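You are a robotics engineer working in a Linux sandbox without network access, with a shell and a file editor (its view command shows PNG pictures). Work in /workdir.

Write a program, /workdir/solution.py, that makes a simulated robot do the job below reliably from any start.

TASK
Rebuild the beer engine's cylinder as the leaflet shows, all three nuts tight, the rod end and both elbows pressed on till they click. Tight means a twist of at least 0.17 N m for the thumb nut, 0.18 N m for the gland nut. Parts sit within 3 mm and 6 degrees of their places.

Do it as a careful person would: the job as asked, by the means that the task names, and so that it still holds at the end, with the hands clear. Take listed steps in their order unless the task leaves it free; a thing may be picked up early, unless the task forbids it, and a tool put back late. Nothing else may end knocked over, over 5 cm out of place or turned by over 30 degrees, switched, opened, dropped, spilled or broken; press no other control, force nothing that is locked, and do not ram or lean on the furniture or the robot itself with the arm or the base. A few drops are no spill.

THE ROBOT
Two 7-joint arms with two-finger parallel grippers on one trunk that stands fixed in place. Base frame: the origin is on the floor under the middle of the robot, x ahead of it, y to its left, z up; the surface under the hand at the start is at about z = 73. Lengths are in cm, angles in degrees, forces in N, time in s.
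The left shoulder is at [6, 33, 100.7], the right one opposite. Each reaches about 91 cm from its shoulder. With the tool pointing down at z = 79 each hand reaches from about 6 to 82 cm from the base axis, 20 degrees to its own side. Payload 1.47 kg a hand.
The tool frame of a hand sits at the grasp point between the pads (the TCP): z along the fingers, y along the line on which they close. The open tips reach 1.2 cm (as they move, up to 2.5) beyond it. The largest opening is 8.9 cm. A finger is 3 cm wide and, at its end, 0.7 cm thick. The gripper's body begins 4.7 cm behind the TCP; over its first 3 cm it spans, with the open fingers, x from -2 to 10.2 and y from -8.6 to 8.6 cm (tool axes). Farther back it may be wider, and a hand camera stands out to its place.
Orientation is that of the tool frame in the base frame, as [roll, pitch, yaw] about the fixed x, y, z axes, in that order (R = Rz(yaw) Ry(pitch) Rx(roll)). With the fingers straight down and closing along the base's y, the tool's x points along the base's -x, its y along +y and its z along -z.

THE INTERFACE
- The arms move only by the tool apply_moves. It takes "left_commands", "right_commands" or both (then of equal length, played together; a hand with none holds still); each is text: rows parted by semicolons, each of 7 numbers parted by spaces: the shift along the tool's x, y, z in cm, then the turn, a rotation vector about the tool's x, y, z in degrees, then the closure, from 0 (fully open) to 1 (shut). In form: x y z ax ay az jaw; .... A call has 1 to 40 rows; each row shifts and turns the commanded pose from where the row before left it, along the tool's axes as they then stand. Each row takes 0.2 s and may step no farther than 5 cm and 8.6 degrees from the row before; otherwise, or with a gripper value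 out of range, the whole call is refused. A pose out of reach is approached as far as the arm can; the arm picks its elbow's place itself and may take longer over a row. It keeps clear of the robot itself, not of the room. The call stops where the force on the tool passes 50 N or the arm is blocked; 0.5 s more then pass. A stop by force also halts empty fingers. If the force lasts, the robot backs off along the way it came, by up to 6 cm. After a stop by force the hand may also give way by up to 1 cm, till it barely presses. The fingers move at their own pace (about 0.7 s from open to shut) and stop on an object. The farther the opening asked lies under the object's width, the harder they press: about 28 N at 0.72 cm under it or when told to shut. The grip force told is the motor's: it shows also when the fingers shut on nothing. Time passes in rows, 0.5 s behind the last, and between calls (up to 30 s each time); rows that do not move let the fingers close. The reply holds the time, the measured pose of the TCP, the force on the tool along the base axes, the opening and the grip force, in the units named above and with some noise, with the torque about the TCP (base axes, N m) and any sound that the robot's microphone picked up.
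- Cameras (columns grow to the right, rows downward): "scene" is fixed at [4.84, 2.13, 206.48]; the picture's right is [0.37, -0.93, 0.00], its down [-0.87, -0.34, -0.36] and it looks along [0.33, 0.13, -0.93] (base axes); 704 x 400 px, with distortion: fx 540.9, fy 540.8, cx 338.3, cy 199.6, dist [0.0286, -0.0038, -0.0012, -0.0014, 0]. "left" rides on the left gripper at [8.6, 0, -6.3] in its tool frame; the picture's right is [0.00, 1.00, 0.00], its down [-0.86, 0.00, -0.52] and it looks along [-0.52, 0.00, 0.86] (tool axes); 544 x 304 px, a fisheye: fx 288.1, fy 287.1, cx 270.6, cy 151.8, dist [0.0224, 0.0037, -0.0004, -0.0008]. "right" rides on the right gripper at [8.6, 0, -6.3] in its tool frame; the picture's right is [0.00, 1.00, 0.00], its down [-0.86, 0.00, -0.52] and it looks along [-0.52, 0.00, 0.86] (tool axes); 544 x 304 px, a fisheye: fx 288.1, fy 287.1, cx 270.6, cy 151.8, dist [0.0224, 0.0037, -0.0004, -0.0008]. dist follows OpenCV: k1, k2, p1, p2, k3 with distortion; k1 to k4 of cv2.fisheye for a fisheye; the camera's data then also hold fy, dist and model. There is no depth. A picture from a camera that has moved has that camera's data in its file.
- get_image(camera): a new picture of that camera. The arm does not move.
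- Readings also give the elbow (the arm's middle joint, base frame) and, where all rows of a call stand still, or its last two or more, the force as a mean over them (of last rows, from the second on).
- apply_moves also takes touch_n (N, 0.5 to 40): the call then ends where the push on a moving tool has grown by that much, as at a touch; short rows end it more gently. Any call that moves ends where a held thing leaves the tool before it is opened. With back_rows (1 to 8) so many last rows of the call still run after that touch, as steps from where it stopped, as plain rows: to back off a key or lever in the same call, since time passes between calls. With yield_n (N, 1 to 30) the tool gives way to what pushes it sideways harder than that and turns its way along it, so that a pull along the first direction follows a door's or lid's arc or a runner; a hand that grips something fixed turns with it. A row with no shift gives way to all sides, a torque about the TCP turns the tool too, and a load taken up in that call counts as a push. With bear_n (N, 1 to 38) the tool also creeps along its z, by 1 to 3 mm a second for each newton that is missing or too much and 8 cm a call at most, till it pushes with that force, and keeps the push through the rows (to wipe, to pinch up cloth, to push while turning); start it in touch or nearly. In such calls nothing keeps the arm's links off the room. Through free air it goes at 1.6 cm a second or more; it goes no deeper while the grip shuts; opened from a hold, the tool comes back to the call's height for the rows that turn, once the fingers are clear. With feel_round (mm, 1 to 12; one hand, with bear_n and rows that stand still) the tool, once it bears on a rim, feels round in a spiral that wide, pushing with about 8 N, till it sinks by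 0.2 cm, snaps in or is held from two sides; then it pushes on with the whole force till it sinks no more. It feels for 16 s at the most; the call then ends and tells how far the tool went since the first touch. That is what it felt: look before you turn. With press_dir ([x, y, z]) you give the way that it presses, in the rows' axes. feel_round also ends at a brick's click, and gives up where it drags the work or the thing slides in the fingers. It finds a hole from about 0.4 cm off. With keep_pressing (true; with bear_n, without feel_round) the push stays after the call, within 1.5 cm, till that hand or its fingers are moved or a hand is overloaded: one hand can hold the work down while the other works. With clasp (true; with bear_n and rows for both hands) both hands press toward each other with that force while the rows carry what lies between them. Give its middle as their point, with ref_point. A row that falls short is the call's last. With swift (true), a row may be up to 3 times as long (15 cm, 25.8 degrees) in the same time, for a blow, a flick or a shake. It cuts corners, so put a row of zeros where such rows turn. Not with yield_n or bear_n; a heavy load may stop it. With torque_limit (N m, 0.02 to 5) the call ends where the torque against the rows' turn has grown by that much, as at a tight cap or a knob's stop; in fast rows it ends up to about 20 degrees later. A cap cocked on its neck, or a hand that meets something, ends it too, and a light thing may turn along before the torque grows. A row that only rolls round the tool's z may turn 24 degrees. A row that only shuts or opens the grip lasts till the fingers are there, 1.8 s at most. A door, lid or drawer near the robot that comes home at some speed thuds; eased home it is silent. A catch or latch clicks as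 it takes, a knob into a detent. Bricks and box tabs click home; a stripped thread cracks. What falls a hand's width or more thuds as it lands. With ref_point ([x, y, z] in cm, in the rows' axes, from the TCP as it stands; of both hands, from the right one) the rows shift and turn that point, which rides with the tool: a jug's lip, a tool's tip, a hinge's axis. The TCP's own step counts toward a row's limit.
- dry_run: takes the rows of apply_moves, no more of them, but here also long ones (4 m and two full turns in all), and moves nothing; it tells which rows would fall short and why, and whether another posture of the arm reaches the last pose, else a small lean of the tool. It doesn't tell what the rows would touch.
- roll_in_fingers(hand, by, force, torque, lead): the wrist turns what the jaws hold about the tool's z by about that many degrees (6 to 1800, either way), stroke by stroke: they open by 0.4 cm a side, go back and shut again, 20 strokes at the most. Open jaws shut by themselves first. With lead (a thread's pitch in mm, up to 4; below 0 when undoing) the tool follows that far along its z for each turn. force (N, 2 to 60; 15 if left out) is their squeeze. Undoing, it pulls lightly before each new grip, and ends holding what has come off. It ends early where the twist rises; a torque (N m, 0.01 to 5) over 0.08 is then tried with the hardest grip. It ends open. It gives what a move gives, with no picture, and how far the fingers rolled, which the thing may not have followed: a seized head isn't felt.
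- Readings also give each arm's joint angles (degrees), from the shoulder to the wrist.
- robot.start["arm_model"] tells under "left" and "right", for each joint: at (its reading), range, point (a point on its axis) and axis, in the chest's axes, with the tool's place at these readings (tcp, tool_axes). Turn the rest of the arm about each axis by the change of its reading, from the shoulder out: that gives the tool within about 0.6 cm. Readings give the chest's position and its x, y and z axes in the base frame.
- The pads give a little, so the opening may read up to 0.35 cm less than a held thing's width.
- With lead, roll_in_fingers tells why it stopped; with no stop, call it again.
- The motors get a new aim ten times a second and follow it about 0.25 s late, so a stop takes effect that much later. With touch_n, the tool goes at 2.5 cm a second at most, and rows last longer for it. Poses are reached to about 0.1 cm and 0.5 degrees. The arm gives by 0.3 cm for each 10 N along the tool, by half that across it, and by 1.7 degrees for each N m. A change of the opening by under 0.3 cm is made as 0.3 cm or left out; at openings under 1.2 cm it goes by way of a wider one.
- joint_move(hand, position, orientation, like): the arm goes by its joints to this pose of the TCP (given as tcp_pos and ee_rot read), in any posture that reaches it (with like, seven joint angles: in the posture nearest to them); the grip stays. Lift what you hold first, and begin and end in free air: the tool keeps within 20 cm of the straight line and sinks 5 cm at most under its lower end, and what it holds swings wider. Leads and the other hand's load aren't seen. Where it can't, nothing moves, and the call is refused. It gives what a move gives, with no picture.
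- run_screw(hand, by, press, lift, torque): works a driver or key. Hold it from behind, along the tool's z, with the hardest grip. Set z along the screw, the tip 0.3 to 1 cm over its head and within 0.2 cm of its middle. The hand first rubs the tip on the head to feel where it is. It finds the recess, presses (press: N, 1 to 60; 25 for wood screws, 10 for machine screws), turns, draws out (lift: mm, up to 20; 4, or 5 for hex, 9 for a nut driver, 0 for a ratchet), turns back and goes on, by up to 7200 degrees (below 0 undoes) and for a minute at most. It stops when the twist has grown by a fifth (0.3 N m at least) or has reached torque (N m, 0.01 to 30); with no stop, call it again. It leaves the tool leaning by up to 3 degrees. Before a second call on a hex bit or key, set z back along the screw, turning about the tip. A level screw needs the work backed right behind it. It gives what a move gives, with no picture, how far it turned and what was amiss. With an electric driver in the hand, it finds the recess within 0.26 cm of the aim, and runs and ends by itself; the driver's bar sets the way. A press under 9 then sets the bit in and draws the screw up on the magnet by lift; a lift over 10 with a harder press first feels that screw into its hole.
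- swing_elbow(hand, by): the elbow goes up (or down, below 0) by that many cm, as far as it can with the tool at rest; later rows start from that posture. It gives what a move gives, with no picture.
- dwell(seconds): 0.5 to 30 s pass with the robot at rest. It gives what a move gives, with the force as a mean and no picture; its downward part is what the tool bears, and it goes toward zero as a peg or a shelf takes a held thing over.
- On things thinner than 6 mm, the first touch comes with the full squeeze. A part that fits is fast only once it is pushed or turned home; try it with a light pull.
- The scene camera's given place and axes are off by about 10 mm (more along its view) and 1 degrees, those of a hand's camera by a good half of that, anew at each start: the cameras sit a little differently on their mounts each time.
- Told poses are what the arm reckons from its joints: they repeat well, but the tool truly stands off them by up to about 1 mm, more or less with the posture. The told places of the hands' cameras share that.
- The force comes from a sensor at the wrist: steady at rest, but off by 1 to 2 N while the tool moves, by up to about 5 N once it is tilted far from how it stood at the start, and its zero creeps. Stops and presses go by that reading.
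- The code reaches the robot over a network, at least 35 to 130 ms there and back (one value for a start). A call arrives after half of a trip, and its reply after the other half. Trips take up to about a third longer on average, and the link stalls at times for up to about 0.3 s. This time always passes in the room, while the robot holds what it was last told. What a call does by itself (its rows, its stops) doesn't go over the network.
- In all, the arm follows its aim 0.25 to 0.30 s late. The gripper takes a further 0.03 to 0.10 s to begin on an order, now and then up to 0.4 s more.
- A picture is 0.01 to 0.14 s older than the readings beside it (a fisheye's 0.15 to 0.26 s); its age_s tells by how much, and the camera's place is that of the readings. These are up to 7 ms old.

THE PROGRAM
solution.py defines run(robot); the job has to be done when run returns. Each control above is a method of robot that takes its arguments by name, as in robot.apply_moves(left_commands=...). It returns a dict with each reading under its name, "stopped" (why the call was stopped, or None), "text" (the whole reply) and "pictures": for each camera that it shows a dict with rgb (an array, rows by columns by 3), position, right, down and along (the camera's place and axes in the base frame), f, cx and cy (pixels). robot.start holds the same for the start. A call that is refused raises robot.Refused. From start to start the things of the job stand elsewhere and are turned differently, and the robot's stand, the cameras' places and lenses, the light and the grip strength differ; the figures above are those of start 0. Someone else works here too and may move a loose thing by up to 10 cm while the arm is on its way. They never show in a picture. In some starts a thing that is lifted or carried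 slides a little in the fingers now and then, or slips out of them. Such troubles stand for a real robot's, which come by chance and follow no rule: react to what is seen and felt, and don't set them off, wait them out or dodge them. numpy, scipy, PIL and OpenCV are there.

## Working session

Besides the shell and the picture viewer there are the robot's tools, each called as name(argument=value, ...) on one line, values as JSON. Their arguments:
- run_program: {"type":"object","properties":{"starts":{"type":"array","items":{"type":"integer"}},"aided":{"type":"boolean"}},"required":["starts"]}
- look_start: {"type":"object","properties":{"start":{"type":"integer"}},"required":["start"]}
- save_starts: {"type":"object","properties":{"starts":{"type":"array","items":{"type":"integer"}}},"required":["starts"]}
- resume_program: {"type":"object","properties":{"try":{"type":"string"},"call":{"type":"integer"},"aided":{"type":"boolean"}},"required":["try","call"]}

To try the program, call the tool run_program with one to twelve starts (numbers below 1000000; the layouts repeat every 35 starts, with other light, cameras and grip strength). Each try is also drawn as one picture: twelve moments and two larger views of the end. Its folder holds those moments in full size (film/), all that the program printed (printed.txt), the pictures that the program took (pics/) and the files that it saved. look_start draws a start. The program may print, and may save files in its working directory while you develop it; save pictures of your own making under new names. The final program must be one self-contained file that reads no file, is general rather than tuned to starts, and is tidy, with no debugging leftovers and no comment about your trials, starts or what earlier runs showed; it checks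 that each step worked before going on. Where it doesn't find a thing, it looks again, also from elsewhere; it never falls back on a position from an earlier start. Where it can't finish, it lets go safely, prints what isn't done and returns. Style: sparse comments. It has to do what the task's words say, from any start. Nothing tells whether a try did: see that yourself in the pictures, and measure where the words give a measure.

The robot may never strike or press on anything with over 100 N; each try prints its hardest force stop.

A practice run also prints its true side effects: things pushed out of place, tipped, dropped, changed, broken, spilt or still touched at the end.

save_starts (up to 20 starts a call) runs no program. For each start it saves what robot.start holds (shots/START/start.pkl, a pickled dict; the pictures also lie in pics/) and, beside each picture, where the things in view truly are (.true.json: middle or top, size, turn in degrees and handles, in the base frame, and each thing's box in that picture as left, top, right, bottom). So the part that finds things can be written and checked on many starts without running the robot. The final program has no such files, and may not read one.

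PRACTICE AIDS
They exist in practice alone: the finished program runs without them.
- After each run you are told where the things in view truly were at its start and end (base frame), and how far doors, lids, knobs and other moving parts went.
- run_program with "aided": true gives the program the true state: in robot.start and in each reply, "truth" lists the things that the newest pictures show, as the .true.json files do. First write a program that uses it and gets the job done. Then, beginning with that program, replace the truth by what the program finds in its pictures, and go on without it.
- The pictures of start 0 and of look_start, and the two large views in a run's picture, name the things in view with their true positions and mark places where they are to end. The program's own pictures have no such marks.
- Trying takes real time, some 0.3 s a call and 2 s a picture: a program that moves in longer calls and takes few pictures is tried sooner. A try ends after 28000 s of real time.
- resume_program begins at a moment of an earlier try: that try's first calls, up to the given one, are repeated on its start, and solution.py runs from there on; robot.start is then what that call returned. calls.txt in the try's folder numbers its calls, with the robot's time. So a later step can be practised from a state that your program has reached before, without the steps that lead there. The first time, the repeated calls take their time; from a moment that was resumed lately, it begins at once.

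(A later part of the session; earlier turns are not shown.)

```bash
cd /workdir && wc -l src/* && cat src/g_cell.py
```

```text
   224 src/a_geom.py
   191 src/b_shot.py
   177 src/c_models.py
    83 src/d_arm.py
   356 src/e_hand.py
   415 src/f_find.py
   191 src/g_cell.py
   152 src/h_grips.py
   207 src/i_plan.py
   527 src/j_handle.py
    85 src/k_nuts.py
   247 src/l_job.py
     9 src/z_run.py
  2864 total


# ---------------------------------------------------------------- the workplace

def bottom_end_near(shot, pose):
    """The best fit of the bottom end in one shot, within some cm of the pose."""
    best = None
    for x, y in sorted(product((0, -2, 2, -4, 4), repeat=2), key=norm)[:21]:
        fit = level_fit([shot], BOTTOM_END, shift(x, y) @ pose, (2, 2, 0.5, 3), (12, 10, 8, 6, 4, 3, 2, 1.5))
        best = fit if best is None or fit.share > best.share else best
        if best.share > 0.55 or best.count < 60:
            break
    return best


def calibrate(shots, pose):
    """Fits the mount of a hand's camera together with the bottom end's pose as that hand finds it."""
    def posed(x):
        return nudged(pose, np.r_[x[6:9], 0, 0, x[9]])

    mount = shots[0].mount
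    x, told = np.r_[mount, 0, 0, 0, 0], np.zeros(10)
    spread = [0.6, 0.6, 1, 0.6, 0.6, 0.6, 2, 2, 0.04, 3]
    sights = [Sight(s, BOTTOM_END, lambda x, s=s: inv(s.place(x[:6])) @ posed(x)) for s in shots]
    for s in sights:
        alone = bottom_end_near(s.shot, pose)
        s.outline(x)
        s.target = s.shot.pixel(carry(alone.pose, s.P))
        s.weight = np.full(len(s.P), float(alone.share > 0.36 and alone.count > 120))
    x = Fit(sights, x, spread, (6, 4), told, matched=True).x
    sights += [Sight(s, BLOCK, lambda x, s=s: inv(s.place(x[:6])) @ posed(x) @ shift(BLOCK_X)) for s in shots]
    x = Fit(sights, x, spread, (5, 4, 3, 2), told).x
    sights += [Sight(s, FINGER_EDGES, lambda x, s=s: inv(s.place(x[:6])) @ s.tool, clear=True, masked=False)
               for s in shots]
    fit = Fit(sights, x, spread, (5, 4, 3, 2, 2, 1.5, 1.5), told)
    mount[:] = fit.x[:6]
    for s in shots:
        s.mask_fingers()
    fit.pose = posed(fit.x)
    return fit


class Cell:
    def __init__(self, robot):
        self.robot, self.reply = robot, robot.start
        chest = frame(self.reply["chest position"], np.array(self.reply["chest axes"], float).T)
        self.hands = [Hand(self, name, robot.start["arm_model"][name], chest) for name in HANDS]
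        self.workers, self.clicks, self.latest = [], 0, None
        self.chance = np.random.default_rng(0)
        self.floor = BENCH + 24
        self.plan = self.top = None
        self.base, self.block = Thing("bottom end", BOTTOM_END), Thing("block", BLOCK)
        self.leaflet, self.tower = Thing("leaflet", LEAFLET, gap=1.0), Thing("finished cylinder", TOWER)
        self.parts = [Thing(name) for name in LOOKS for _ in range(1 + (name in ("barrel seal", "thumb nut")))]
        self.things = [self.base, self.block, self.leaflet] + self.parts + [self.tower]

    def call(self, name, **arguments):
        reply = getattr(self.robot, name)(**arguments)
        if "left_tcp_pos" in reply:
            self.reply = reply
        heard = reply["text"].partition("heard:")[2].partition("\n")[0]
        self.clicks += "click" in heard or "snap" in heard
        return reply

    def balls(self, skip=()):
        if self.base.pose is None:
            return np.zeros((0, 4))
        furniture = np.c_[carry(self.base.pose, FURNITURE[:, :3]), FURNITURE[:, 3]]
        return np.vstack([t.balls() for t in self.things if t.pose is not None and t not in skip] + [furniture])

    def from_wall(self, P):
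        return np.full(len(P), WALL) if self.base.pose is None else WALL - carry(inv(self.base.pose), P)[:, 0]

    def headroom(self):
        """The height of the TCP that clears the tall parts while they are loose, wherever they stand."""
        return BENCH + max([p.skin[:, 2].max() + 4 for p in self.parts if p.loose and p.pose is not None] + [0])

    def overview(self):
        return Shot(self.call("get_image", camera="scene")["pictures"]["scene"], np.zeros(6))

    def find_bottom_end(self):
        pictures = self.robot.start["pictures"]
        shots = [Shot(pictures["scene"], np.zeros(6))] + [Shot(pictures[h.name], h.mount, h.pose) for h in self.hands]
        for hand, shot in zip(self.hands, shots[1:]):
            hand.glare = shot.glare
        fit = spot_bottom_end(shots)
        if fit.share < 0.5:
            for hand in self.hands:
                hand.park()
            fit = spot_bottom_end([self.overview()] + [hand.shoot() for hand in self.hands])
        if fit.share < 0.4:
            raise Trouble("the bottom end is not to be seen")
        self.base.pose = frame((*fit.pose[:2, 3], BENCH), fit.pose[:3, :3])

    def look_down(self, hand, target, yaw, pitch=0):
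        """A picture of the target from above the tallest things, taken as nearly as asked."""
        yaw = heading(target - hand.chain.shoulder) + hand.side * yaw
        yaws = yaw + np.arange(-45, 46, 15)
        views = hand.viewpoints(target, (30, 33, 36, 40, 44), yaws, np.arange(-10, 51, 10))
        views = [v for v in views if v[1][2, 3] > BENCH + 28]
        views.sort(key=lambda v: v[0][0] / 3 + abs(v[0][1] - yaw) / 12 + abs(v[0][2] - pitch) / 10 - 2 * v[2])
        for _, pose, _ in views[:3]:
            if hand.plan(pose) is not None:
                with suppress(Trouble):
                    hand.travel(pose)
                return [hand.shoot()]
        return []

    def survey(self):
        self.find_bottom_end()
        self.workers = [h for h in self.hands if apart(frame(h.chain.shoulder), self.base.pose) < 80]
        shots = []
        for hand in self.workers:
            hand.other.park()
            mine = []
            for yaw, pitch in ((45, 0), (90, 20), (135, 0), (180, 20), (225, 10), (270, 20)):
                mine += self.look_down(hand, self.base.pose[:3, 3] + 4 * UP, yaw, pitch)
            for x, y, yaw in ((-14, -18, 180), (10, -18, 90), (10, 28, 90), (-14, 28, 180), (-12, 24, 45), (-12, -16, 45)):
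                target = carry(self.base.pose, (x, y, 0))
                if self.nearest(target) is hand:
                    mine += self.look_down(hand, target, yaw, 15)
            fit = len(mine) > 2 and calibrate(mine, self.base.pose)
            if not fit or fit.share < 0.38:
                raise Trouble(f"the {hand.name} hand gets no good view of the bottom end")
            hand.glare = np.mean([s.glare for s in mine])
            hand.base = self.base.pose = fit.pose
            shots += mine
        self.leaflet.pose = spot_leaflet(shots, self.base.pose).pose
        self.block.pose = level_fit(shots, BLOCK, self.base.pose @ shift(BLOCK_X), (0.5, 0.5, 0.02, 1)).pose
        self.plan = Plan(self.base.pose, (-36, 34), (-42, 58), 0.2)
        self.top = bench_top(shots, self.plan)
        self.identify(self.parts, shots)

    def nearest(self, target):
        return min(self.workers, key=lambda h: max(norm(h.chain.shoulder[:2] - target[:2]), 100 * h.glare))

    def spot(self, part, shots, allowed, fallen):
        """The best sighting of a part. A fallen one may lie on the fixture, whose own edges mislead, though."""
        others = [t for t in self.things if t is not part and t is not self.leaflet]
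        fixture = [t for t in others if t.pose is not None and not t.loose]
        fits = []
        for on_fixture in (True, False) if fallen else (False,):
            self.plan.drape(fixture * on_fixture)
            for s in shots:
                s.mask_fingers()
                if part.name != "barrel":
                    s.mask_sheet(self.leaflet.pose, (-21.6, -0.3), (21.6, 30.5))
                for thing in fixture * (fallen and not on_fixture):
                    s.mask_thing(thing)
            found = [sighting(shots, self.plan, allowed, part, others, tumbled) for tumbled in {False, fallen}]
            if fallen and part.name == "piston":
                found.append(propped_piston(shots, self.plan, allowed, part, others))
            fits += filter(None, found)
        return max(fits, key=lambda f: f.merit, default=None)

    def identify(self, parts, shots, near=None, fallen=False):
        """Finds the parts in the shots; those that do not show are left without a pose."""
        allowed = cv2.dilate(self.top, np.ones((11, 11), np.uint8))
        if near is not None:
            allowed = allowed * (np.linalg.norm(self.plan.P[..., :2] - near[:2], axis=-1) < 18)
        for part in parts:
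            part.pose = None
        for part in parts:
            fit = self.spot(part, shots, allowed, fallen)
            part.lost = fit is None or fit.merit < part.faint * (1.1 if near is None else 1.4)
            if not part.lost:
                part.pose = fit.pose
        tall = [p for p in self.parts if p.pose is None and p.name in LONG]
        self.floor = BENCH + (24 if tall else 5 if any(p.pose is None for p in self.parts) else 0)

    def seek(self, parts):
        """Looks for parts round where they were, then all over the bench."""
        if not parts:
            return
        wide = [carry(self.base.pose, (x, y, 0)) for y in (-20, 8, 36) for x in (-14, 12)]
        last = parts[0].centre if len(parts) == 1 and parts[0].pose is not None else None
        shots, aside = [], self.chance.uniform(-30, 30)
        for near, targets, yaws in ((last, [last], (60, 150, 240)), (None, wide, (110, 220))):
            if not parts or targets[0] is None:
                continue
            self.floor = max(self.floor, BENCH + 24 * any(p.name in LONG for p in parts))
            for target in targets:
                hand = self.nearest(target)
                hand.other.park()
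                for yaw in yaws:
                    shots += self.look_down(hand, np.r_[target[:2], BENCH], yaw + aside, 15)
            if shots:
                self.identify(parts, shots, near, fallen=True)
                parts = [p for p in parts if p.lost]
        if parts:
            raise Trouble("not found: " + ", ".join(p.name for p in parts))
```

```bash
cd /workdir && cat /tmp/a.py && cat src/f_find.py
```

```text
import sys; sys.path.insert(0,'/workdir/dev')
import dv
from dv import *
c,S=cell_of(11,'16'); p=part_of(c,'rod end'); B=inv(c.base.pose)
os_=dv.sighting
def ns(*a):
    f=os_(*a)
    if f: print('     ',carry(B@f.pose,p.middle).round(1),'t%.0f m%.2f n%d v%d'%(between(f.pose[:3,2],UP),f.merit,f.count,len(f.shares)),np.round(f.shares,2))
    return f
dv.sighting=ns
for lo,hi in ((973,982),(1026,1033),(1045,1093),(1100,1111),(1118,1155),(1173,1182),(1206,1215),(1230,1240)):
    sh=[s for n,s in S.items() if lo<=n<=hi and s.tool[2,3]>BENCH+28]
    t=time.time(); print(hi,len(sh)); c.identify([p],sh,c.base.pose[:3,3] if len(sh)<5 else None,True); print('  ->',None if p.lost else carry(B,p.centre).round(1),'%.0fs'%(time.time()-t))


# ---------------------------------------------------------------- finding things

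def tones(shot):
    """Red over green, blue over green and brightness, as logarithms and relative to the bench."""
    if not hasattr(shot, "tones"):
        L = np.log(shot.smooth + 12)
        u, v, g = L[..., 0] - L[..., 1], L[..., 2] - L[..., 1], L[..., 1]
        bench = (u < 0.04) & (u > -0.3) & (v < -0.17) & (v > -0.55) & (g > 3.8)
        if bench.sum() < 500:
            bench = np.ones_like(bench)
        for _ in range(2):
            middle = [np.median(a[bench]) for a in (u, v, g)]
            bench = (abs(u - middle[0]) < 0.08) & (abs(v - middle[1]) < 0.12) & (g > 3.8) | (bench & (bench.sum() < 500))
        shot.tones = np.dstack([u - middle[0], v - middle[1], g - middle[2]]).astype(np.float32)
    return shot.tones


def glassy(shot):
    """The picture with its faint bluish tinges brought out."""
    u, v, g = np.moveaxis(tones(shot), -1, 0)
    image = np.dstack([500 * v, 300 * (v - u), 220 * g])
    return np.maximum(image + 100 - cv2.GaussianBlur(image, (0, 0), 8), 0)


def foreign(t):
    """Near 1 where the tones are not the bench's, lit or shaded."""
    u, v, g = np.moveaxis(t, -1, 0)
    shade = ramp(-g, 0.1, 1.0)
    return np.max([ramp(u - 0.1 * shade, 0.05, 0.13), ramp(v - 0.1 * shade, 0.09, 0.2), ramp(-v, 0.2, 0.35)], axis=0)


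def tint(t, colour):
    """Near 1 where the tones are those of the colour."""
    u, v, g = np.moveaxis(t, -1, 0)
    plain = ramp(u + v, 0.08, 0.2) * ramp(-abs(u - 0.1), -0.2, -0.12) * ramp(-v, -0.45, -0.33)
    return {
        "purple": lambda: ramp(u, 0.08, 0.25) * ramp(v, 0.22, 0.42),
        "blue": lambda: ramp(v - u, 0.2, 0.6) * ramp(-u, -0.08, 0.03),
        "red": lambda: ramp(u, 0.2, 0.55) * ramp(v + 0.18 * u, -0.08, 0.04) * ramp(-v, -0.35, -0.2),
        "orange": lambda: ramp(u, 0.12, 0.3) * ramp(-v - 0.1 * u, -0.14, 0.08) * ramp(u + v, -0.1, 0.05),
        "yellow": lambda: ramp(-v, 0.1, 0.35) * ramp(-v - u, -0.05, 0.1),
        "brass": lambda: np.maximum(tint(t, "yellow"), 0.8 * tint(t, "white")),
        "white": lambda: plain * ramp(g, -0.45, -0.05),
        "black": lambda: plain * ramp(-g, 0, 0.4),
        "steel": lambda: plain,
        "glass": lambda: ramp(v - u, 0, 0.1) * ramp(-v, -0.35, -0.2) * ramp(-g, -0.15, 0.05),
        "bench": lambda: ramp(-u, -0.1, -0.05) * ramp(-abs(v), -0.2, -0.1) * ramp(g, -1.6, -1.2),
    }[colour]()


LOOKS = {
    "top end": ("white", 1.3), "piston": ("white", 2.2), "inlet elbow": ("blue", 0.9), "outlet elbow": ("red", 0.9),
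    "rod seal": ("purple", 0.8), "piston flap": ("orange", 0.7), "barrel seal": ("black", 0.5),
    "thumb nut": ("black", 1.3), "gland nut": ("brass", 1.8), "inlet valve": ("yellow", 1.7),
    "rod end": ("steel", 0.9), "barrel": ("glass", 4),
}


class Plan:
    """A level grid of places, in the axes of the given frame."""

    def __init__(self, origin, xs, ys, cell):
        self.origin, self.cell = origin, cell
        X, Y = np.meshgrid(np.arange(*xs, cell), np.arange(*ys, cell), indexing="ij")
        self.P = carry(origin, np.stack([X, Y, 0 * X], -1))

    def view(self, shot, image, height):
        uv = shot.pixel(self.P + height * UP)
        return sample(image, uv), shot.sees(uv).astype(np.float32)

    def blend(self, shots, colour, height, farthest=70):
        """How much of the colour the shots agree on at that height, and where they see anything."""
        total, weights = 0, 0
        for s in shots:
            values, seen = self.view(s, colour(tones(s)) if callable(colour) else tint(tones(s), colour), height)
            far = np.linalg.norm(self.P - s.place()[:3, 3], axis=-1)
            weight = seen * (far < farthest) * (30 / np.maximum(far, 25) / (1 + 3 * s.glare ** 2)) ** 3
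            total, weights = total + values * weight, weights + weight
        return (total / (weights + 1e-6)).astype(np.float32), (weights > 0).astype(np.float32)

    def drape(self, things):
        """Lifts the places onto the level faces of the things."""
        self.P[..., 2] = BENCH
        for thing in things:
            P = carry(inv(thing.pose), self.P)
            for box in (s for s in thing.solids if isinstance(s, Box)):
                over = ((P[..., :2] > box.low[:2]) & (P[..., :2] < box.high[:2])).all(-1)
                self.P[over, 2] = np.maximum(self.P[over, 2], thing.pose[2, 3] + box.high[2])

    def patch(self, reach):
        ticks = np.arange(-int(reach / self.cell), int(reach / self.cell) + 1) * self.cell
        return np.meshgrid(ticks, ticks, indexing="ij")


def mean_under(values, seen, mask):
    mask = (mask / mask.sum()).astype(np.float32)
    cover = cv2.filter2D(seen, -1, mask, borderType=cv2.BORDER_CONSTANT)
    return cv2.filter2D(values * seen, -1, mask, borderType=cv2.BORDER_CONSTANT) / np.maximum(cover, 1e-3), cover


def peaks(score, count, spacing):
    score, found = score.copy(), []
    for _ in range(count):
        i, j = np.unravel_index(score.argmax(), score.shape)
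        found.append((float(score[i, j]), i, j))
        score[max(i - spacing, 0):i + spacing + 1, max(j - spacing, 0):j + spacing + 1] = -9
    return found


def level_fit(shots, solids, pose, spread=(2, 2, 0.05, 5), reaches=(5, 4, 3, 2, 2, 1.5), **how):
    """Fits place and yaw of a body that keeps its tilt."""
    def posed(x):
        return nudged(pose, np.r_[x[:3], 0, 0, x[3]])

    sights = [Sight(s, solids, lambda x, back=inv(s.place()): back @ posed(x), **how) for s in shots]
    fit = Fit(sights, np.zeros(4), spread, reaches)
    fit.pose = posed(fit.x)
    return fit


def spot_bottom_end(shots):
    """Rough pose of the bottom end: its plate and the wooden block before it stand out from the bench."""
    plan = Plan(shift(z=BENCH), (10, 110), (-90, 90), 0.6)
    views = [plan.view(s, foreign(tones(s)), 1.5) for s in shots]
    seen = sum(w for _, w in views)
    values = sum(v * w for v, w in views) / np.maximum(seen, 1)
    seen = np.minimum(seen, 1)
    X, Y = plan.patch(28)
    guesses = []
    for yaw in range(-90, 91, 6):
        x, y, _ = np.moveaxis(carry(spin(z=-yaw), np.stack([X, Y, 0 * X], -1)), -1, 0)
        plate = np.maximum(abs(x + 1.2) - 7.5, abs(y) - 7.9)
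        block = np.maximum(abs(x + 20) - 2.25, abs(y) - 8)
        terms = [(1, plate < -0.6), (-1, (plate > 1.2) & (plate < 3.5)), (0.6, block < -0.4), (-0.6, (block > 1) & (block < 3))]
        score = 0
        for weight, mask in terms:
            mean, cover = mean_under(values, seen, mask)
            score = score + weight * (0.5 + (mean - 0.5) * ramp(cover, 0.1, 0.6))
        top, i, j = peaks(score, 1, 1)[0]
        guesses.append((top, frame(plan.P[i, j]) @ spin(z=yaw)))
    guesses.sort(key=lambda g: -g[0])
    fits = [level_fit([s], BOTTOM_END, pose, (2, 2, 0.5, 5), (9, 8, 7, 6, 5, 4, 3, 2, 2, 1.5))
            for _, pose in guesses[:3] for s in shots]
    return max(fits, key=lambda f: f.share * min(f.count, 300))


def spot_leaflet(shots, base):
    """The leaflet is the wide white sheet that stands behind the bottom end."""
    plan = Plan(base, (0, 55), (-60, 50), 0.6)
    values, seen = plan.blend(shots, "white", 0.3, 90)
    X, Y = plan.patch(30)
    guesses = []
    for yaw in range(-30, 31, 3):
        x, y, _ = np.moveaxis(carry(spin(z=-yaw), np.stack([X, Y, 0 * X], -1)), -1, 0)
        sheet = (x > 0.3) & (x < 3) & (abs(y) < 21)
        before = (x > -3) & (x < -0.6) & (abs(y) < 21)
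        beside = (abs(x) < 2.5) & (abs(y) > 23.5) & (abs(y) < 28)
        white, cover = mean_under(values, seen, sheet)
        score = white * cover - mean_under(values, seen, before)[0] - 0.5 * mean_under(values, seen, beside)[0]
        top, i, j = peaks(score, 1, 1)[0]
        guesses.append((top, frame(plan.P[i, j], base[:3, :3]) @ spin(z=yaw) @ spin(y=LEAFLET_LEAN)))
    return level_fit(shots, LEAFLET, max(guesses, key=lambda g: g[0])[1], (2, 2, 0.05, 3), (14, 10, 8, 6, 4, 3, 2))


TUMBLES = {"inlet valve": (65, 110.5, 180), "barrel": (90,), "piston": (94.7,), "thumb nut": (90, 180),
           "rod seal": (90,), "gland nut": (90, 180), "rod end": (0,), "inlet elbow": (-90,), "outlet elbow": (-90,)}


def rests(thing, step=15, tumbled=False):
    """The ways in which a part lies on the bench as a rule, or after a fall."""
    if tumbled:
        turns = [spin(y=tilt) @ spin(z=180) for tilt in TUMBLES.get(thing.name, ())]
    elif thing.name.endswith("elbow"):
        turns = [spin(y=90) @ spin(z=side * 102) for side in (1, -1)]
    elif thing.name == "rod end":
        turns = [spin(y=97) @ spin(z=180)]
    else:
        turns = [np.eye(4)]
    poses = []
    for T in turns:
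        balls, middle = thing.balls(T), carry(T, thing.core.mean(0) if tumbled else thing.middle)
        T = shift(-middle[0], -middle[1], -(balls[:, 2] - balls[:, 3]).min()) @ T
        poses += [spin(z=yaw) @ T for yaw in range(0, 360, 360 if thing.round and abs(T[2, 2]) > 0.9 else step)]
    return poses


def free_fit(shots, thing, pose, spread=(0.3, 0.1, 3, 10), reaches=(4, 3, 2, 2, 1.5), screens=()):
    """Fits a part's pose; spread is that of its place, height, tilt and heading."""
    middle = carry(pose, thing.middle)

    def posed(x):
        return frame(middle + x[:3], turn(x[3:])) @ frame(-middle) @ pose

    sights = [thing.sight(s, lambda x, back=inv(s.place()): back @ posed(x), screens) for s in shots]
    place, height, tilt, head = spread
    upright = thing.round and abs(pose[2, 2]) > 0.9
    fit = Fit(sights, np.zeros(6), (place, place, height, tilt, tilt, 0 if upright else head), reaches)
    fit.pose = posed(fit.x)
    return fit


def best_views(shots, P, count):
    """The nearest shots that show the points."""
    shots = [s for s in shots if s.sees(s.pixel(P)).mean() > 0.85]
    return sorted(shots, key=lambda s: norm(s.place()[:3, 3] - P.mean(0)) * (1 + s.glare ** 2))[:count]


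def colour_match(shots, thing, pose):
    P = carry(pose, thing.core)
    shares = []
    for s in shots:
        uv = s.pixel(P)
        uv = uv[s.sees(uv)]
        if len(uv):
            shares.append(tint(sample(tones(s), uv[:, None]), LOOKS[thing.name][0]).mean())
    return float(np.mean(shares)) if shares else 0.0


def judged_fit(shots, thing, pose, spread, **how):
    fit = free_fit(shots, thing, pose, spread, **how)
    fit.merit = fit.share * math.sqrt(0.1 + colour_match(shots, thing, fit.pose))
    return fit


def spout_ways(shots, part, pose):
    """Turns of an elbow about its stem, round the one in which its spout covers the most of its colour."""
    yaws = np.arange(-180, 180, 2)
    spout = np.array([(-x, y, 2.5) for x in (1.2, 1.5, 1.8, 2.1) for y in (-0.35, -0.18, 0, 0.18, 0.35)])
    P = np.vstack([carry(spin(z=yaw), spout) for yaw in yaws])
    score = -abs(yaws) / 900 - (carry(pose, P)[:, 2].reshape(len(yaws), -1).mean(1) < BENCH + 0.2)
    for s in shots:
        uv, eye = s.pixel(carry(pose, P)), carry(inv(pose), s.place()[:3, 3])
        free = s.sees(uv) & ~hidden(part.solids[:1], P, eye) & ~hidden(part.solids[:1], P, 2 * P - eye)
        colour = tint(sample(tones(s), uv[:, None])[:, 0], LOOKS[part.name][0])
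        score = score + np.where(free, colour, 0.4).reshape(len(yaws), -1).mean(1) / len(shots)
    return [pose @ spin(z=yaws[score.argmax()] + more) for more in (0, -8, 8, -16, 16, -24, 24)]


def resting_fit(shots, thing, pose, screens, **how):
    """Fits a loose part; a pose in which it rests on the bench is preferred to one in which it leans on something."""
    def gaps(T):
        P, r = np.hsplit(thing.balls(T), [3])
        beside = [(depth_in(solids, carry(inv(at), P)) - r[:, 0]).min() for solids, at in screens]
        return (P[:, 2:] - r).min() - BENCH, min(beside, default=9)

    def tried(T, spread, doubt):
        fit = judged_fit(shots, thing, T, spread, screens=screens, **how)
        under, beside = gaps(fit.pose)
        fit.worth = fit.merit - doubt + 2 * min(under + 0.1, 0) + 0.8 * np.clip(beside + 0.15, -0.15, 0)
        fit.pose = above(fit.pose, max(-under, 0))
        return fit

    pose, upright = thing.variants(pose)[0], abs(pose[2, 2]) > 0.9
    fits = [tried(pose, (0.4, 0.1, 4, 6), 0.07)]
    for T in spout_ways(shots, thing, fits[0].pose)[:5] if thing.name.endswith("elbow") else ():
        rolled = between(T[:3, 0], fits[0].pose[:3, 0]) > 15 and tried(T, (0.4, 0.1, 6, 6), 0.07)
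        if rolled and rolled.worth > fits[0].worth + 0.03:
            fits, pose = [rolled], rolled.pose
    centre = carry(pose, thing.middle)
    for rest in rests(thing, 360) + rests(thing, 360, True):
        up, rise = pose[:3, :3] @ rest[2, :3], BENCH + carry(rest, thing.middle)[2] - centre[2]
        if between(up, UP) < 14 and rise > -0.35:
            level = frame(centre + rise * UP, swing(up, UP)) @ frame(-centre) @ pose
            fits.append(tried(level, (0.4, 0.03, 0.2 if upright else 1, 5), 0))
    for way in range(0, 360, 60) if gaps(fits[0].pose)[1] < 0.3 and not upright and thing.middle[2] < 2 else ():
        T = frame(centre, turn(turn((0, 0, way))[:, 0] * 14)) @ frame(-centre) @ fits[0].pose
        T = above(T, -min(gaps(T)[0], 0.3))
        T = next((above(T, z) for z in np.arange(0, 0.9, 0.1) if gaps(above(T, z))[1] > -0.1), T)
        fits.append(tried(T, (0.4, 0.05, 4, 6), 0.07))
    return max(fits, key=lambda f: f.worth)


def tumbled_fit(shots, thing, pose):
    """Tries a small part in every attitude near its place, for one that leans on something or has fallen over."""
    chance = np.random.default_rng(1)
    maps = [np.maximum(tint(tones(s), LOOKS[thing.name][0]), 0.6 * s.blind).astype(np.float32) for s in shots]
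    middle = thing.core.mean(0)
    skin = thing.skin[::1 + len(thing.skin) // 70, :3] - middle
    R = Rotation.random(1500, random_state=1).as_matrix()
    p = carry(pose, middle) + chance.normal(0, 0.15, (1500, 3))
    for spread in (14, 9, 5, 0):
        P = p[:, None] + 0.94 * skin @ R.transpose(0, 2, 1)
        score = np.mean([sample(m, s.pixel(P)).mean(1) for s, m in zip(shots, maps)], 0)
        order = np.argsort(0.2 * np.maximum(BENCH - P[..., 2].min(1), 0) - score)
        keep = []
        for k in order[:400]:
            axes = [2] if thing.round else [0, 2]
            if len(keep) < 30 and all(abs(R[k][:, axes] - R[n][:, axes]).max() > 0.3 for n in keep):
                keep.append(k)
        best = [frame(p[k], R[k]) @ frame(-middle) for k in keep[:6]]
        wobble = chance.normal(0, 1, (len(keep), 30, 6)) * spread * (np.arange(30) > 0)[:, None]
        R = Rotation.from_rotvec(wobble[..., :3].reshape(-1, 3), degrees=True).as_matrix() @ np.repeat(R[keep], 30, 0)
        p = np.repeat(p[keep], 30, 0) + 0.015 * wobble[..., 3:].reshape(-1, 3)
    return max((judged_fit(shots, thing, T, (0.3, 0.3, 12, 12)) for T in best), key=lambda f: f.merit)


def glass_map(shots, plan):
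    """High where the barrel stands: it tinges what lies behind it blue, and its upper rim most of all."""
    def ridges(t):
        blue = np.ascontiguousarray(t[..., 1])
        return ramp(cv2.morphologyEx(blue, cv2.MORPH_TOPHAT, np.ones((11, 11), np.uint8)), 0.015, 0.08)

    r = np.hypot(*plan.patch(4.5))
    terms = [(2, ridges, 11.3, (r > 2.1) & (r < 2.65), (r > 2.9) & (r < 3.6))]
    terms += [(1, lambda t: tint(t, "glass"), height, r < 2.4, (r > 3.3) & (r < 4.4)) for height in (1.5, 6)]
    score = 0
    for weight, response, height, inside, around in terms:
        values, seen = plan.blend(shots, response, height)
        mean, cover = mean_under(values, seen, inside)
        score = score + weight * (mean - mean_under(values, seen, around)[0]) * (cover > 0.6)
    return score / 3


def screens_at(place, things):
    """Those of the things that may hide what lies at the place."""
    return [(t.solids, t.pose) for t in things if t.pose is not None and t.name not in ("barrel", "leaflet")
            and norm((t.centre - place)[:2]) < 12]


def overlap(thing, pose, others):
    """How much of the part would lie inside the others."""
    P = carry(pose, thing.core)
    inside = np.zeros(len(P), bool)
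    for other in others:
        if other.pose is not None and norm(other.centre - P.mean(0)) < 22:
            inside |= depth_in(other.solids, carry(inv(other.pose), P)) < 0.25
    return inside.mean()


def likeness(shots, plan, thing, poses, tumbled):
    """For each of the rests, how well the part's colour fills its outline at each place of the plan."""
    colour, height = LOOKS[thing.name]
    if colour == "glass" and not tumbled:
        return [glass_map(shots, plan)]
    colour, blends, scores = "steel" if tumbled and thing.name == "piston" else colour, {}, []
    X, Y = plan.patch(max(4.5, np.hypot(*thing.balls(poses[0])[:, :2].T).max() + 1.5))
    for T in poses:
        if tumbled:
            height = round(carry(T, thing.core)[:, 2].mean() + 0.2, 1)
        if height not in blends:
            blends[height] = plan.blend(shots, colour, height)
        levels = np.arange(0.3, 2 * height, 0.5) if tumbled else [height - 0.15]
        depth = np.min([depth_in(thing.solids, carry(inv(T), np.stack([X, Y, 0 * X + z], -1))) for z in levels], 0)
        inside, cover = mean_under(*blends[height], depth < 0)
        around, _ = mean_under(*blends[height], (depth > 0.35) & (depth < 1.0))
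        scores.append((inside - around) * (cover > 0.6))
    return scores


def sighting(shots, plan, allowed, thing, others, tumbled=False):
    """The best fit of a part anywhere on the plan: first by its colour and outline, then by its edges."""
    small = thing.skin[:, 2].max() < 4
    poses = rests(thing, 15 if small or not tumbled else 5, tumbled)
    if not poses:
        return None
    scores, fits, spots = np.array(likeness(shots, plan, thing, poses, tumbled)) * allowed, [], []
    spread = (0.4, 0.25, 7, 12) if small else (0.5, 0.03, 0.3, 6)
    for top, i, j in peaks(scores.max(0), 25, int(1.5 / plan.cell)):
        if top < 0.06 or len(spots) > 4 or (spots and top < 0.55 * spots[0]):
            break
        i0, j0 = max(i - 3, 0), max(j - 3, 0)
        near = scores[:, i0:i + 4, j0:j + 4]
        for rank, k in enumerate(np.argsort(-near.max((1, 2)))[:12 if tumbled else 4]):
            di, dj = np.unravel_index(near[k].argmax(), near[k].shape)
            pose = frame(plan.P[i0 + di, j0 + dj], plan.origin[:3, :3]) @ poses[k]
            views = best_views(shots, carry(pose, thing.core) * (1, 1, 0) + (plan.P[i, j, 2] + LOOKS[thing.name][1]) * UP, 5)
            if not views or overlap(thing, pose, others) > 0.45:
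                break
            fit = judged_fit(views, thing, pose, spread, reaches=(5, 4, 3, 2, 2, 1.5))
            if overlap(thing, fit.pose, others) < 0.45:
                fits.append((fit, views))
                spots += [top] * (rank == 0)
        if fits and max(f.share for f, _ in fits) > 0.72:
            break
    if not fits:
        return None
    fit, views = max(fits, key=lambda f: f[0].merit)
    if (small or thing.name == "top end") and fit.share < 0.62:
        other = tumbled_fit(views, thing, fit.pose)
        fit = other if other.merit > fit.merit + 0.04 else fit
    fit.pose = resting_fit(views, thing, fit.pose, screens_at(carry(fit.pose, thing.middle), others)).pose
    return fit


def propped_piston(shots, plan, allowed, thing, others):
    """Finds a fallen piston at any slope: first its white head, then the rod as a streak that leads away from it."""
    r = np.hypot(*plan.patch(4.5))
    values, seen = plan.blend(shots, "white", 2.3)
    inside, cover = mean_under(values, seen, r < 1.7)
    score = (inside - mean_under(values, seen, (r > 2.9) & (r < 4))[0]) * (cover > 0.6) * allowed
    turns = np.array([spin(z=yaw) @ spin(y=tilt) for yaw in range(0, 360, 2) for tilt in range(20, 106, 4)])
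    axes, fits = turns[:, None, :3, 2], []
    for head in (plan.P[i, j] + 2.1 * UP for top, i, j in peaks(score, 6, 12) if top > 0.1):
        P, streak = head + np.arange(4, 19.5, 1.5)[:, None] * axes, np.zeros(len(turns))
        views = best_views(shots, head[None], 4)
        for s in views:
            across = unit(np.cross(axes, P - s.place()[:3, 3]))
            a, b, c, d = (np.log(sample(s.smooth, s.pixel(P + k * across)) + 20) for k in (-0.9, -0.3, 0.3, 0.9))
            step = np.minimum(np.linalg.norm(a - b, axis=-1), np.linalg.norm(d - c, axis=-1))
            streak += (ramp(step, 0.05, 0.3) * s.sees(s.pixel(P)) * (P[..., 2] > BENCH)).mean(1)
        poses = [frame(head) @ turns[k] @ shift(z=-1.3) for k in np.argsort(-streak)[:60]]
        poses = [T for T in poses if views and overlap(thing, T, others) < 0.3]
        fits += [judged_fit(views, thing, T, (0.5, 0.3, 4, 4), reaches=(6, 5, 4, 3, 2, 2, 1.5)) for T in poses[:12:2]]
    return max(fits, key=lambda f: f.merit, default=None)


def bench_top(shots, plan):
    """Which places of the plan lie on the bench."""
    values, seen = plan.blend(shots, "bench", 0, 90)
    green = cv2.morphologyEx((values > 0.6).astype(np.uint8), cv2.MORPH_OPEN, np.ones((15, 15), np.uint8))
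    _, labels, stats, _ = cv2.connectedComponentsWithStats(green)
    hull = cv2.convexHull(cv2.findNonZero((labels == 1 + stats[1:, cv2.CC_STAT_AREA].argmax()).astype(np.uint8)))
    return cv2.fillConvexPoly(np.zeros_like(green), hull, 1)
```

```bash
cd /workdir && time python3 /tmp/a.py 2>&1 | tail -70
```

```text
982 3
      [-15.7   0.5   0.9] t97 m0.63 n56 v1 [0.67]
      [-16.1   0.6   1.8] t0 m0.54 n59 v1 [0.59]
      [-15.8   0.7   0.9] t97 m0.62 n49 v1 [0.64]
      [-14.9   0.4   1.9] t12 m0.64 n61 v1 [0.66]
  -> [-14.9   0.4   1.9] 3s
1033 3
      [-7.7  2.5  1.3] t110 m0.32 n72 v1 [0.31]
      [-7.9  0.5  2.6] t163 m0.38 n110 v2 [0.43 0.33]
      [ 2.8 -8.4  1.3] t104 m0.17 n43 v1 [0.45]
  -> None 3s
1093 15
      [ 9.8 44.8  0.9] t97 m0.41 n216 v4 [0.38 0.51 0.53 0.48]
      [ 9.4 44.   1.8] t0 m0.34 n257 v5 [0.53 0.41 0.5  0.48 0.44]
      [ 9.9 45.6  0.9] t97 m0.44 n186 v3 [0.54 0.51 0.52]
      [ 9.4 44.   1.8] t0 m0.34 n257 v5 [0.53 0.41 0.5  0.48 0.44]
  -> [ 9.9 45.6  0.9] 6s
1111 3
      [-1.7 17.2  0.9] t97 m0.50 n65 v1 [0.48]
      [-1.5  7.4  2.3] t3 m0.32 n60 v1 [0.32]
      [-12.8   7.4   0.9] t97 m0.00 n60 v1 [0.]
  -> [-1.7 17.2  0.9] 3s
1155 15
      [ 9.8 45.   0.9] t97 m0.47 n250 v4 [0.33 0.63 0.57 0.63]
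      [ 9.7 44.8  1.4] t102 m0.42 n308 v5 [0.3  0.29 0.61 0.53 0.63]
      [ 9.8 45.   0.9] t97 m0.47 n250 v4 [0.33 0.63 0.57 0.63]
      [ 9.7 44.8  1.4] t102 m0.42 n308 v5 [0.3  0.29 0.61 0.53 0.63]
  -> [ 9.8 45.   0.9] 6s
1182 3
      [-15.2  -3.5   1.6] t145 m0.77 n38 v1 [0.77]
      [-15.   -3.4   1.6] t144 m0.74 n45 v1 [0.74]
  -> [-15.2  -3.5   1.6] 2s
1215 3
      [-1.4 -3.5 17.4] t93 m0.49 n91 v1 [0.47]
      [-0.7  4.4 18.2] t2 m0.36 n71 v1 [0.34]
  -> [-1.4 -3.5 17.4] 3s
1240 3
      [4.4 6.8 1.5] t93 m0.47 n151 v2 [0.47 0.44]
      [-0.8 -3.2 18.2] t3 m0.37 n51 v1 [0.35]
  -> [4.4 6.8 1.5] 3s
real	0m30.691s
user	0m30.294s
sys	0m0.636s
```

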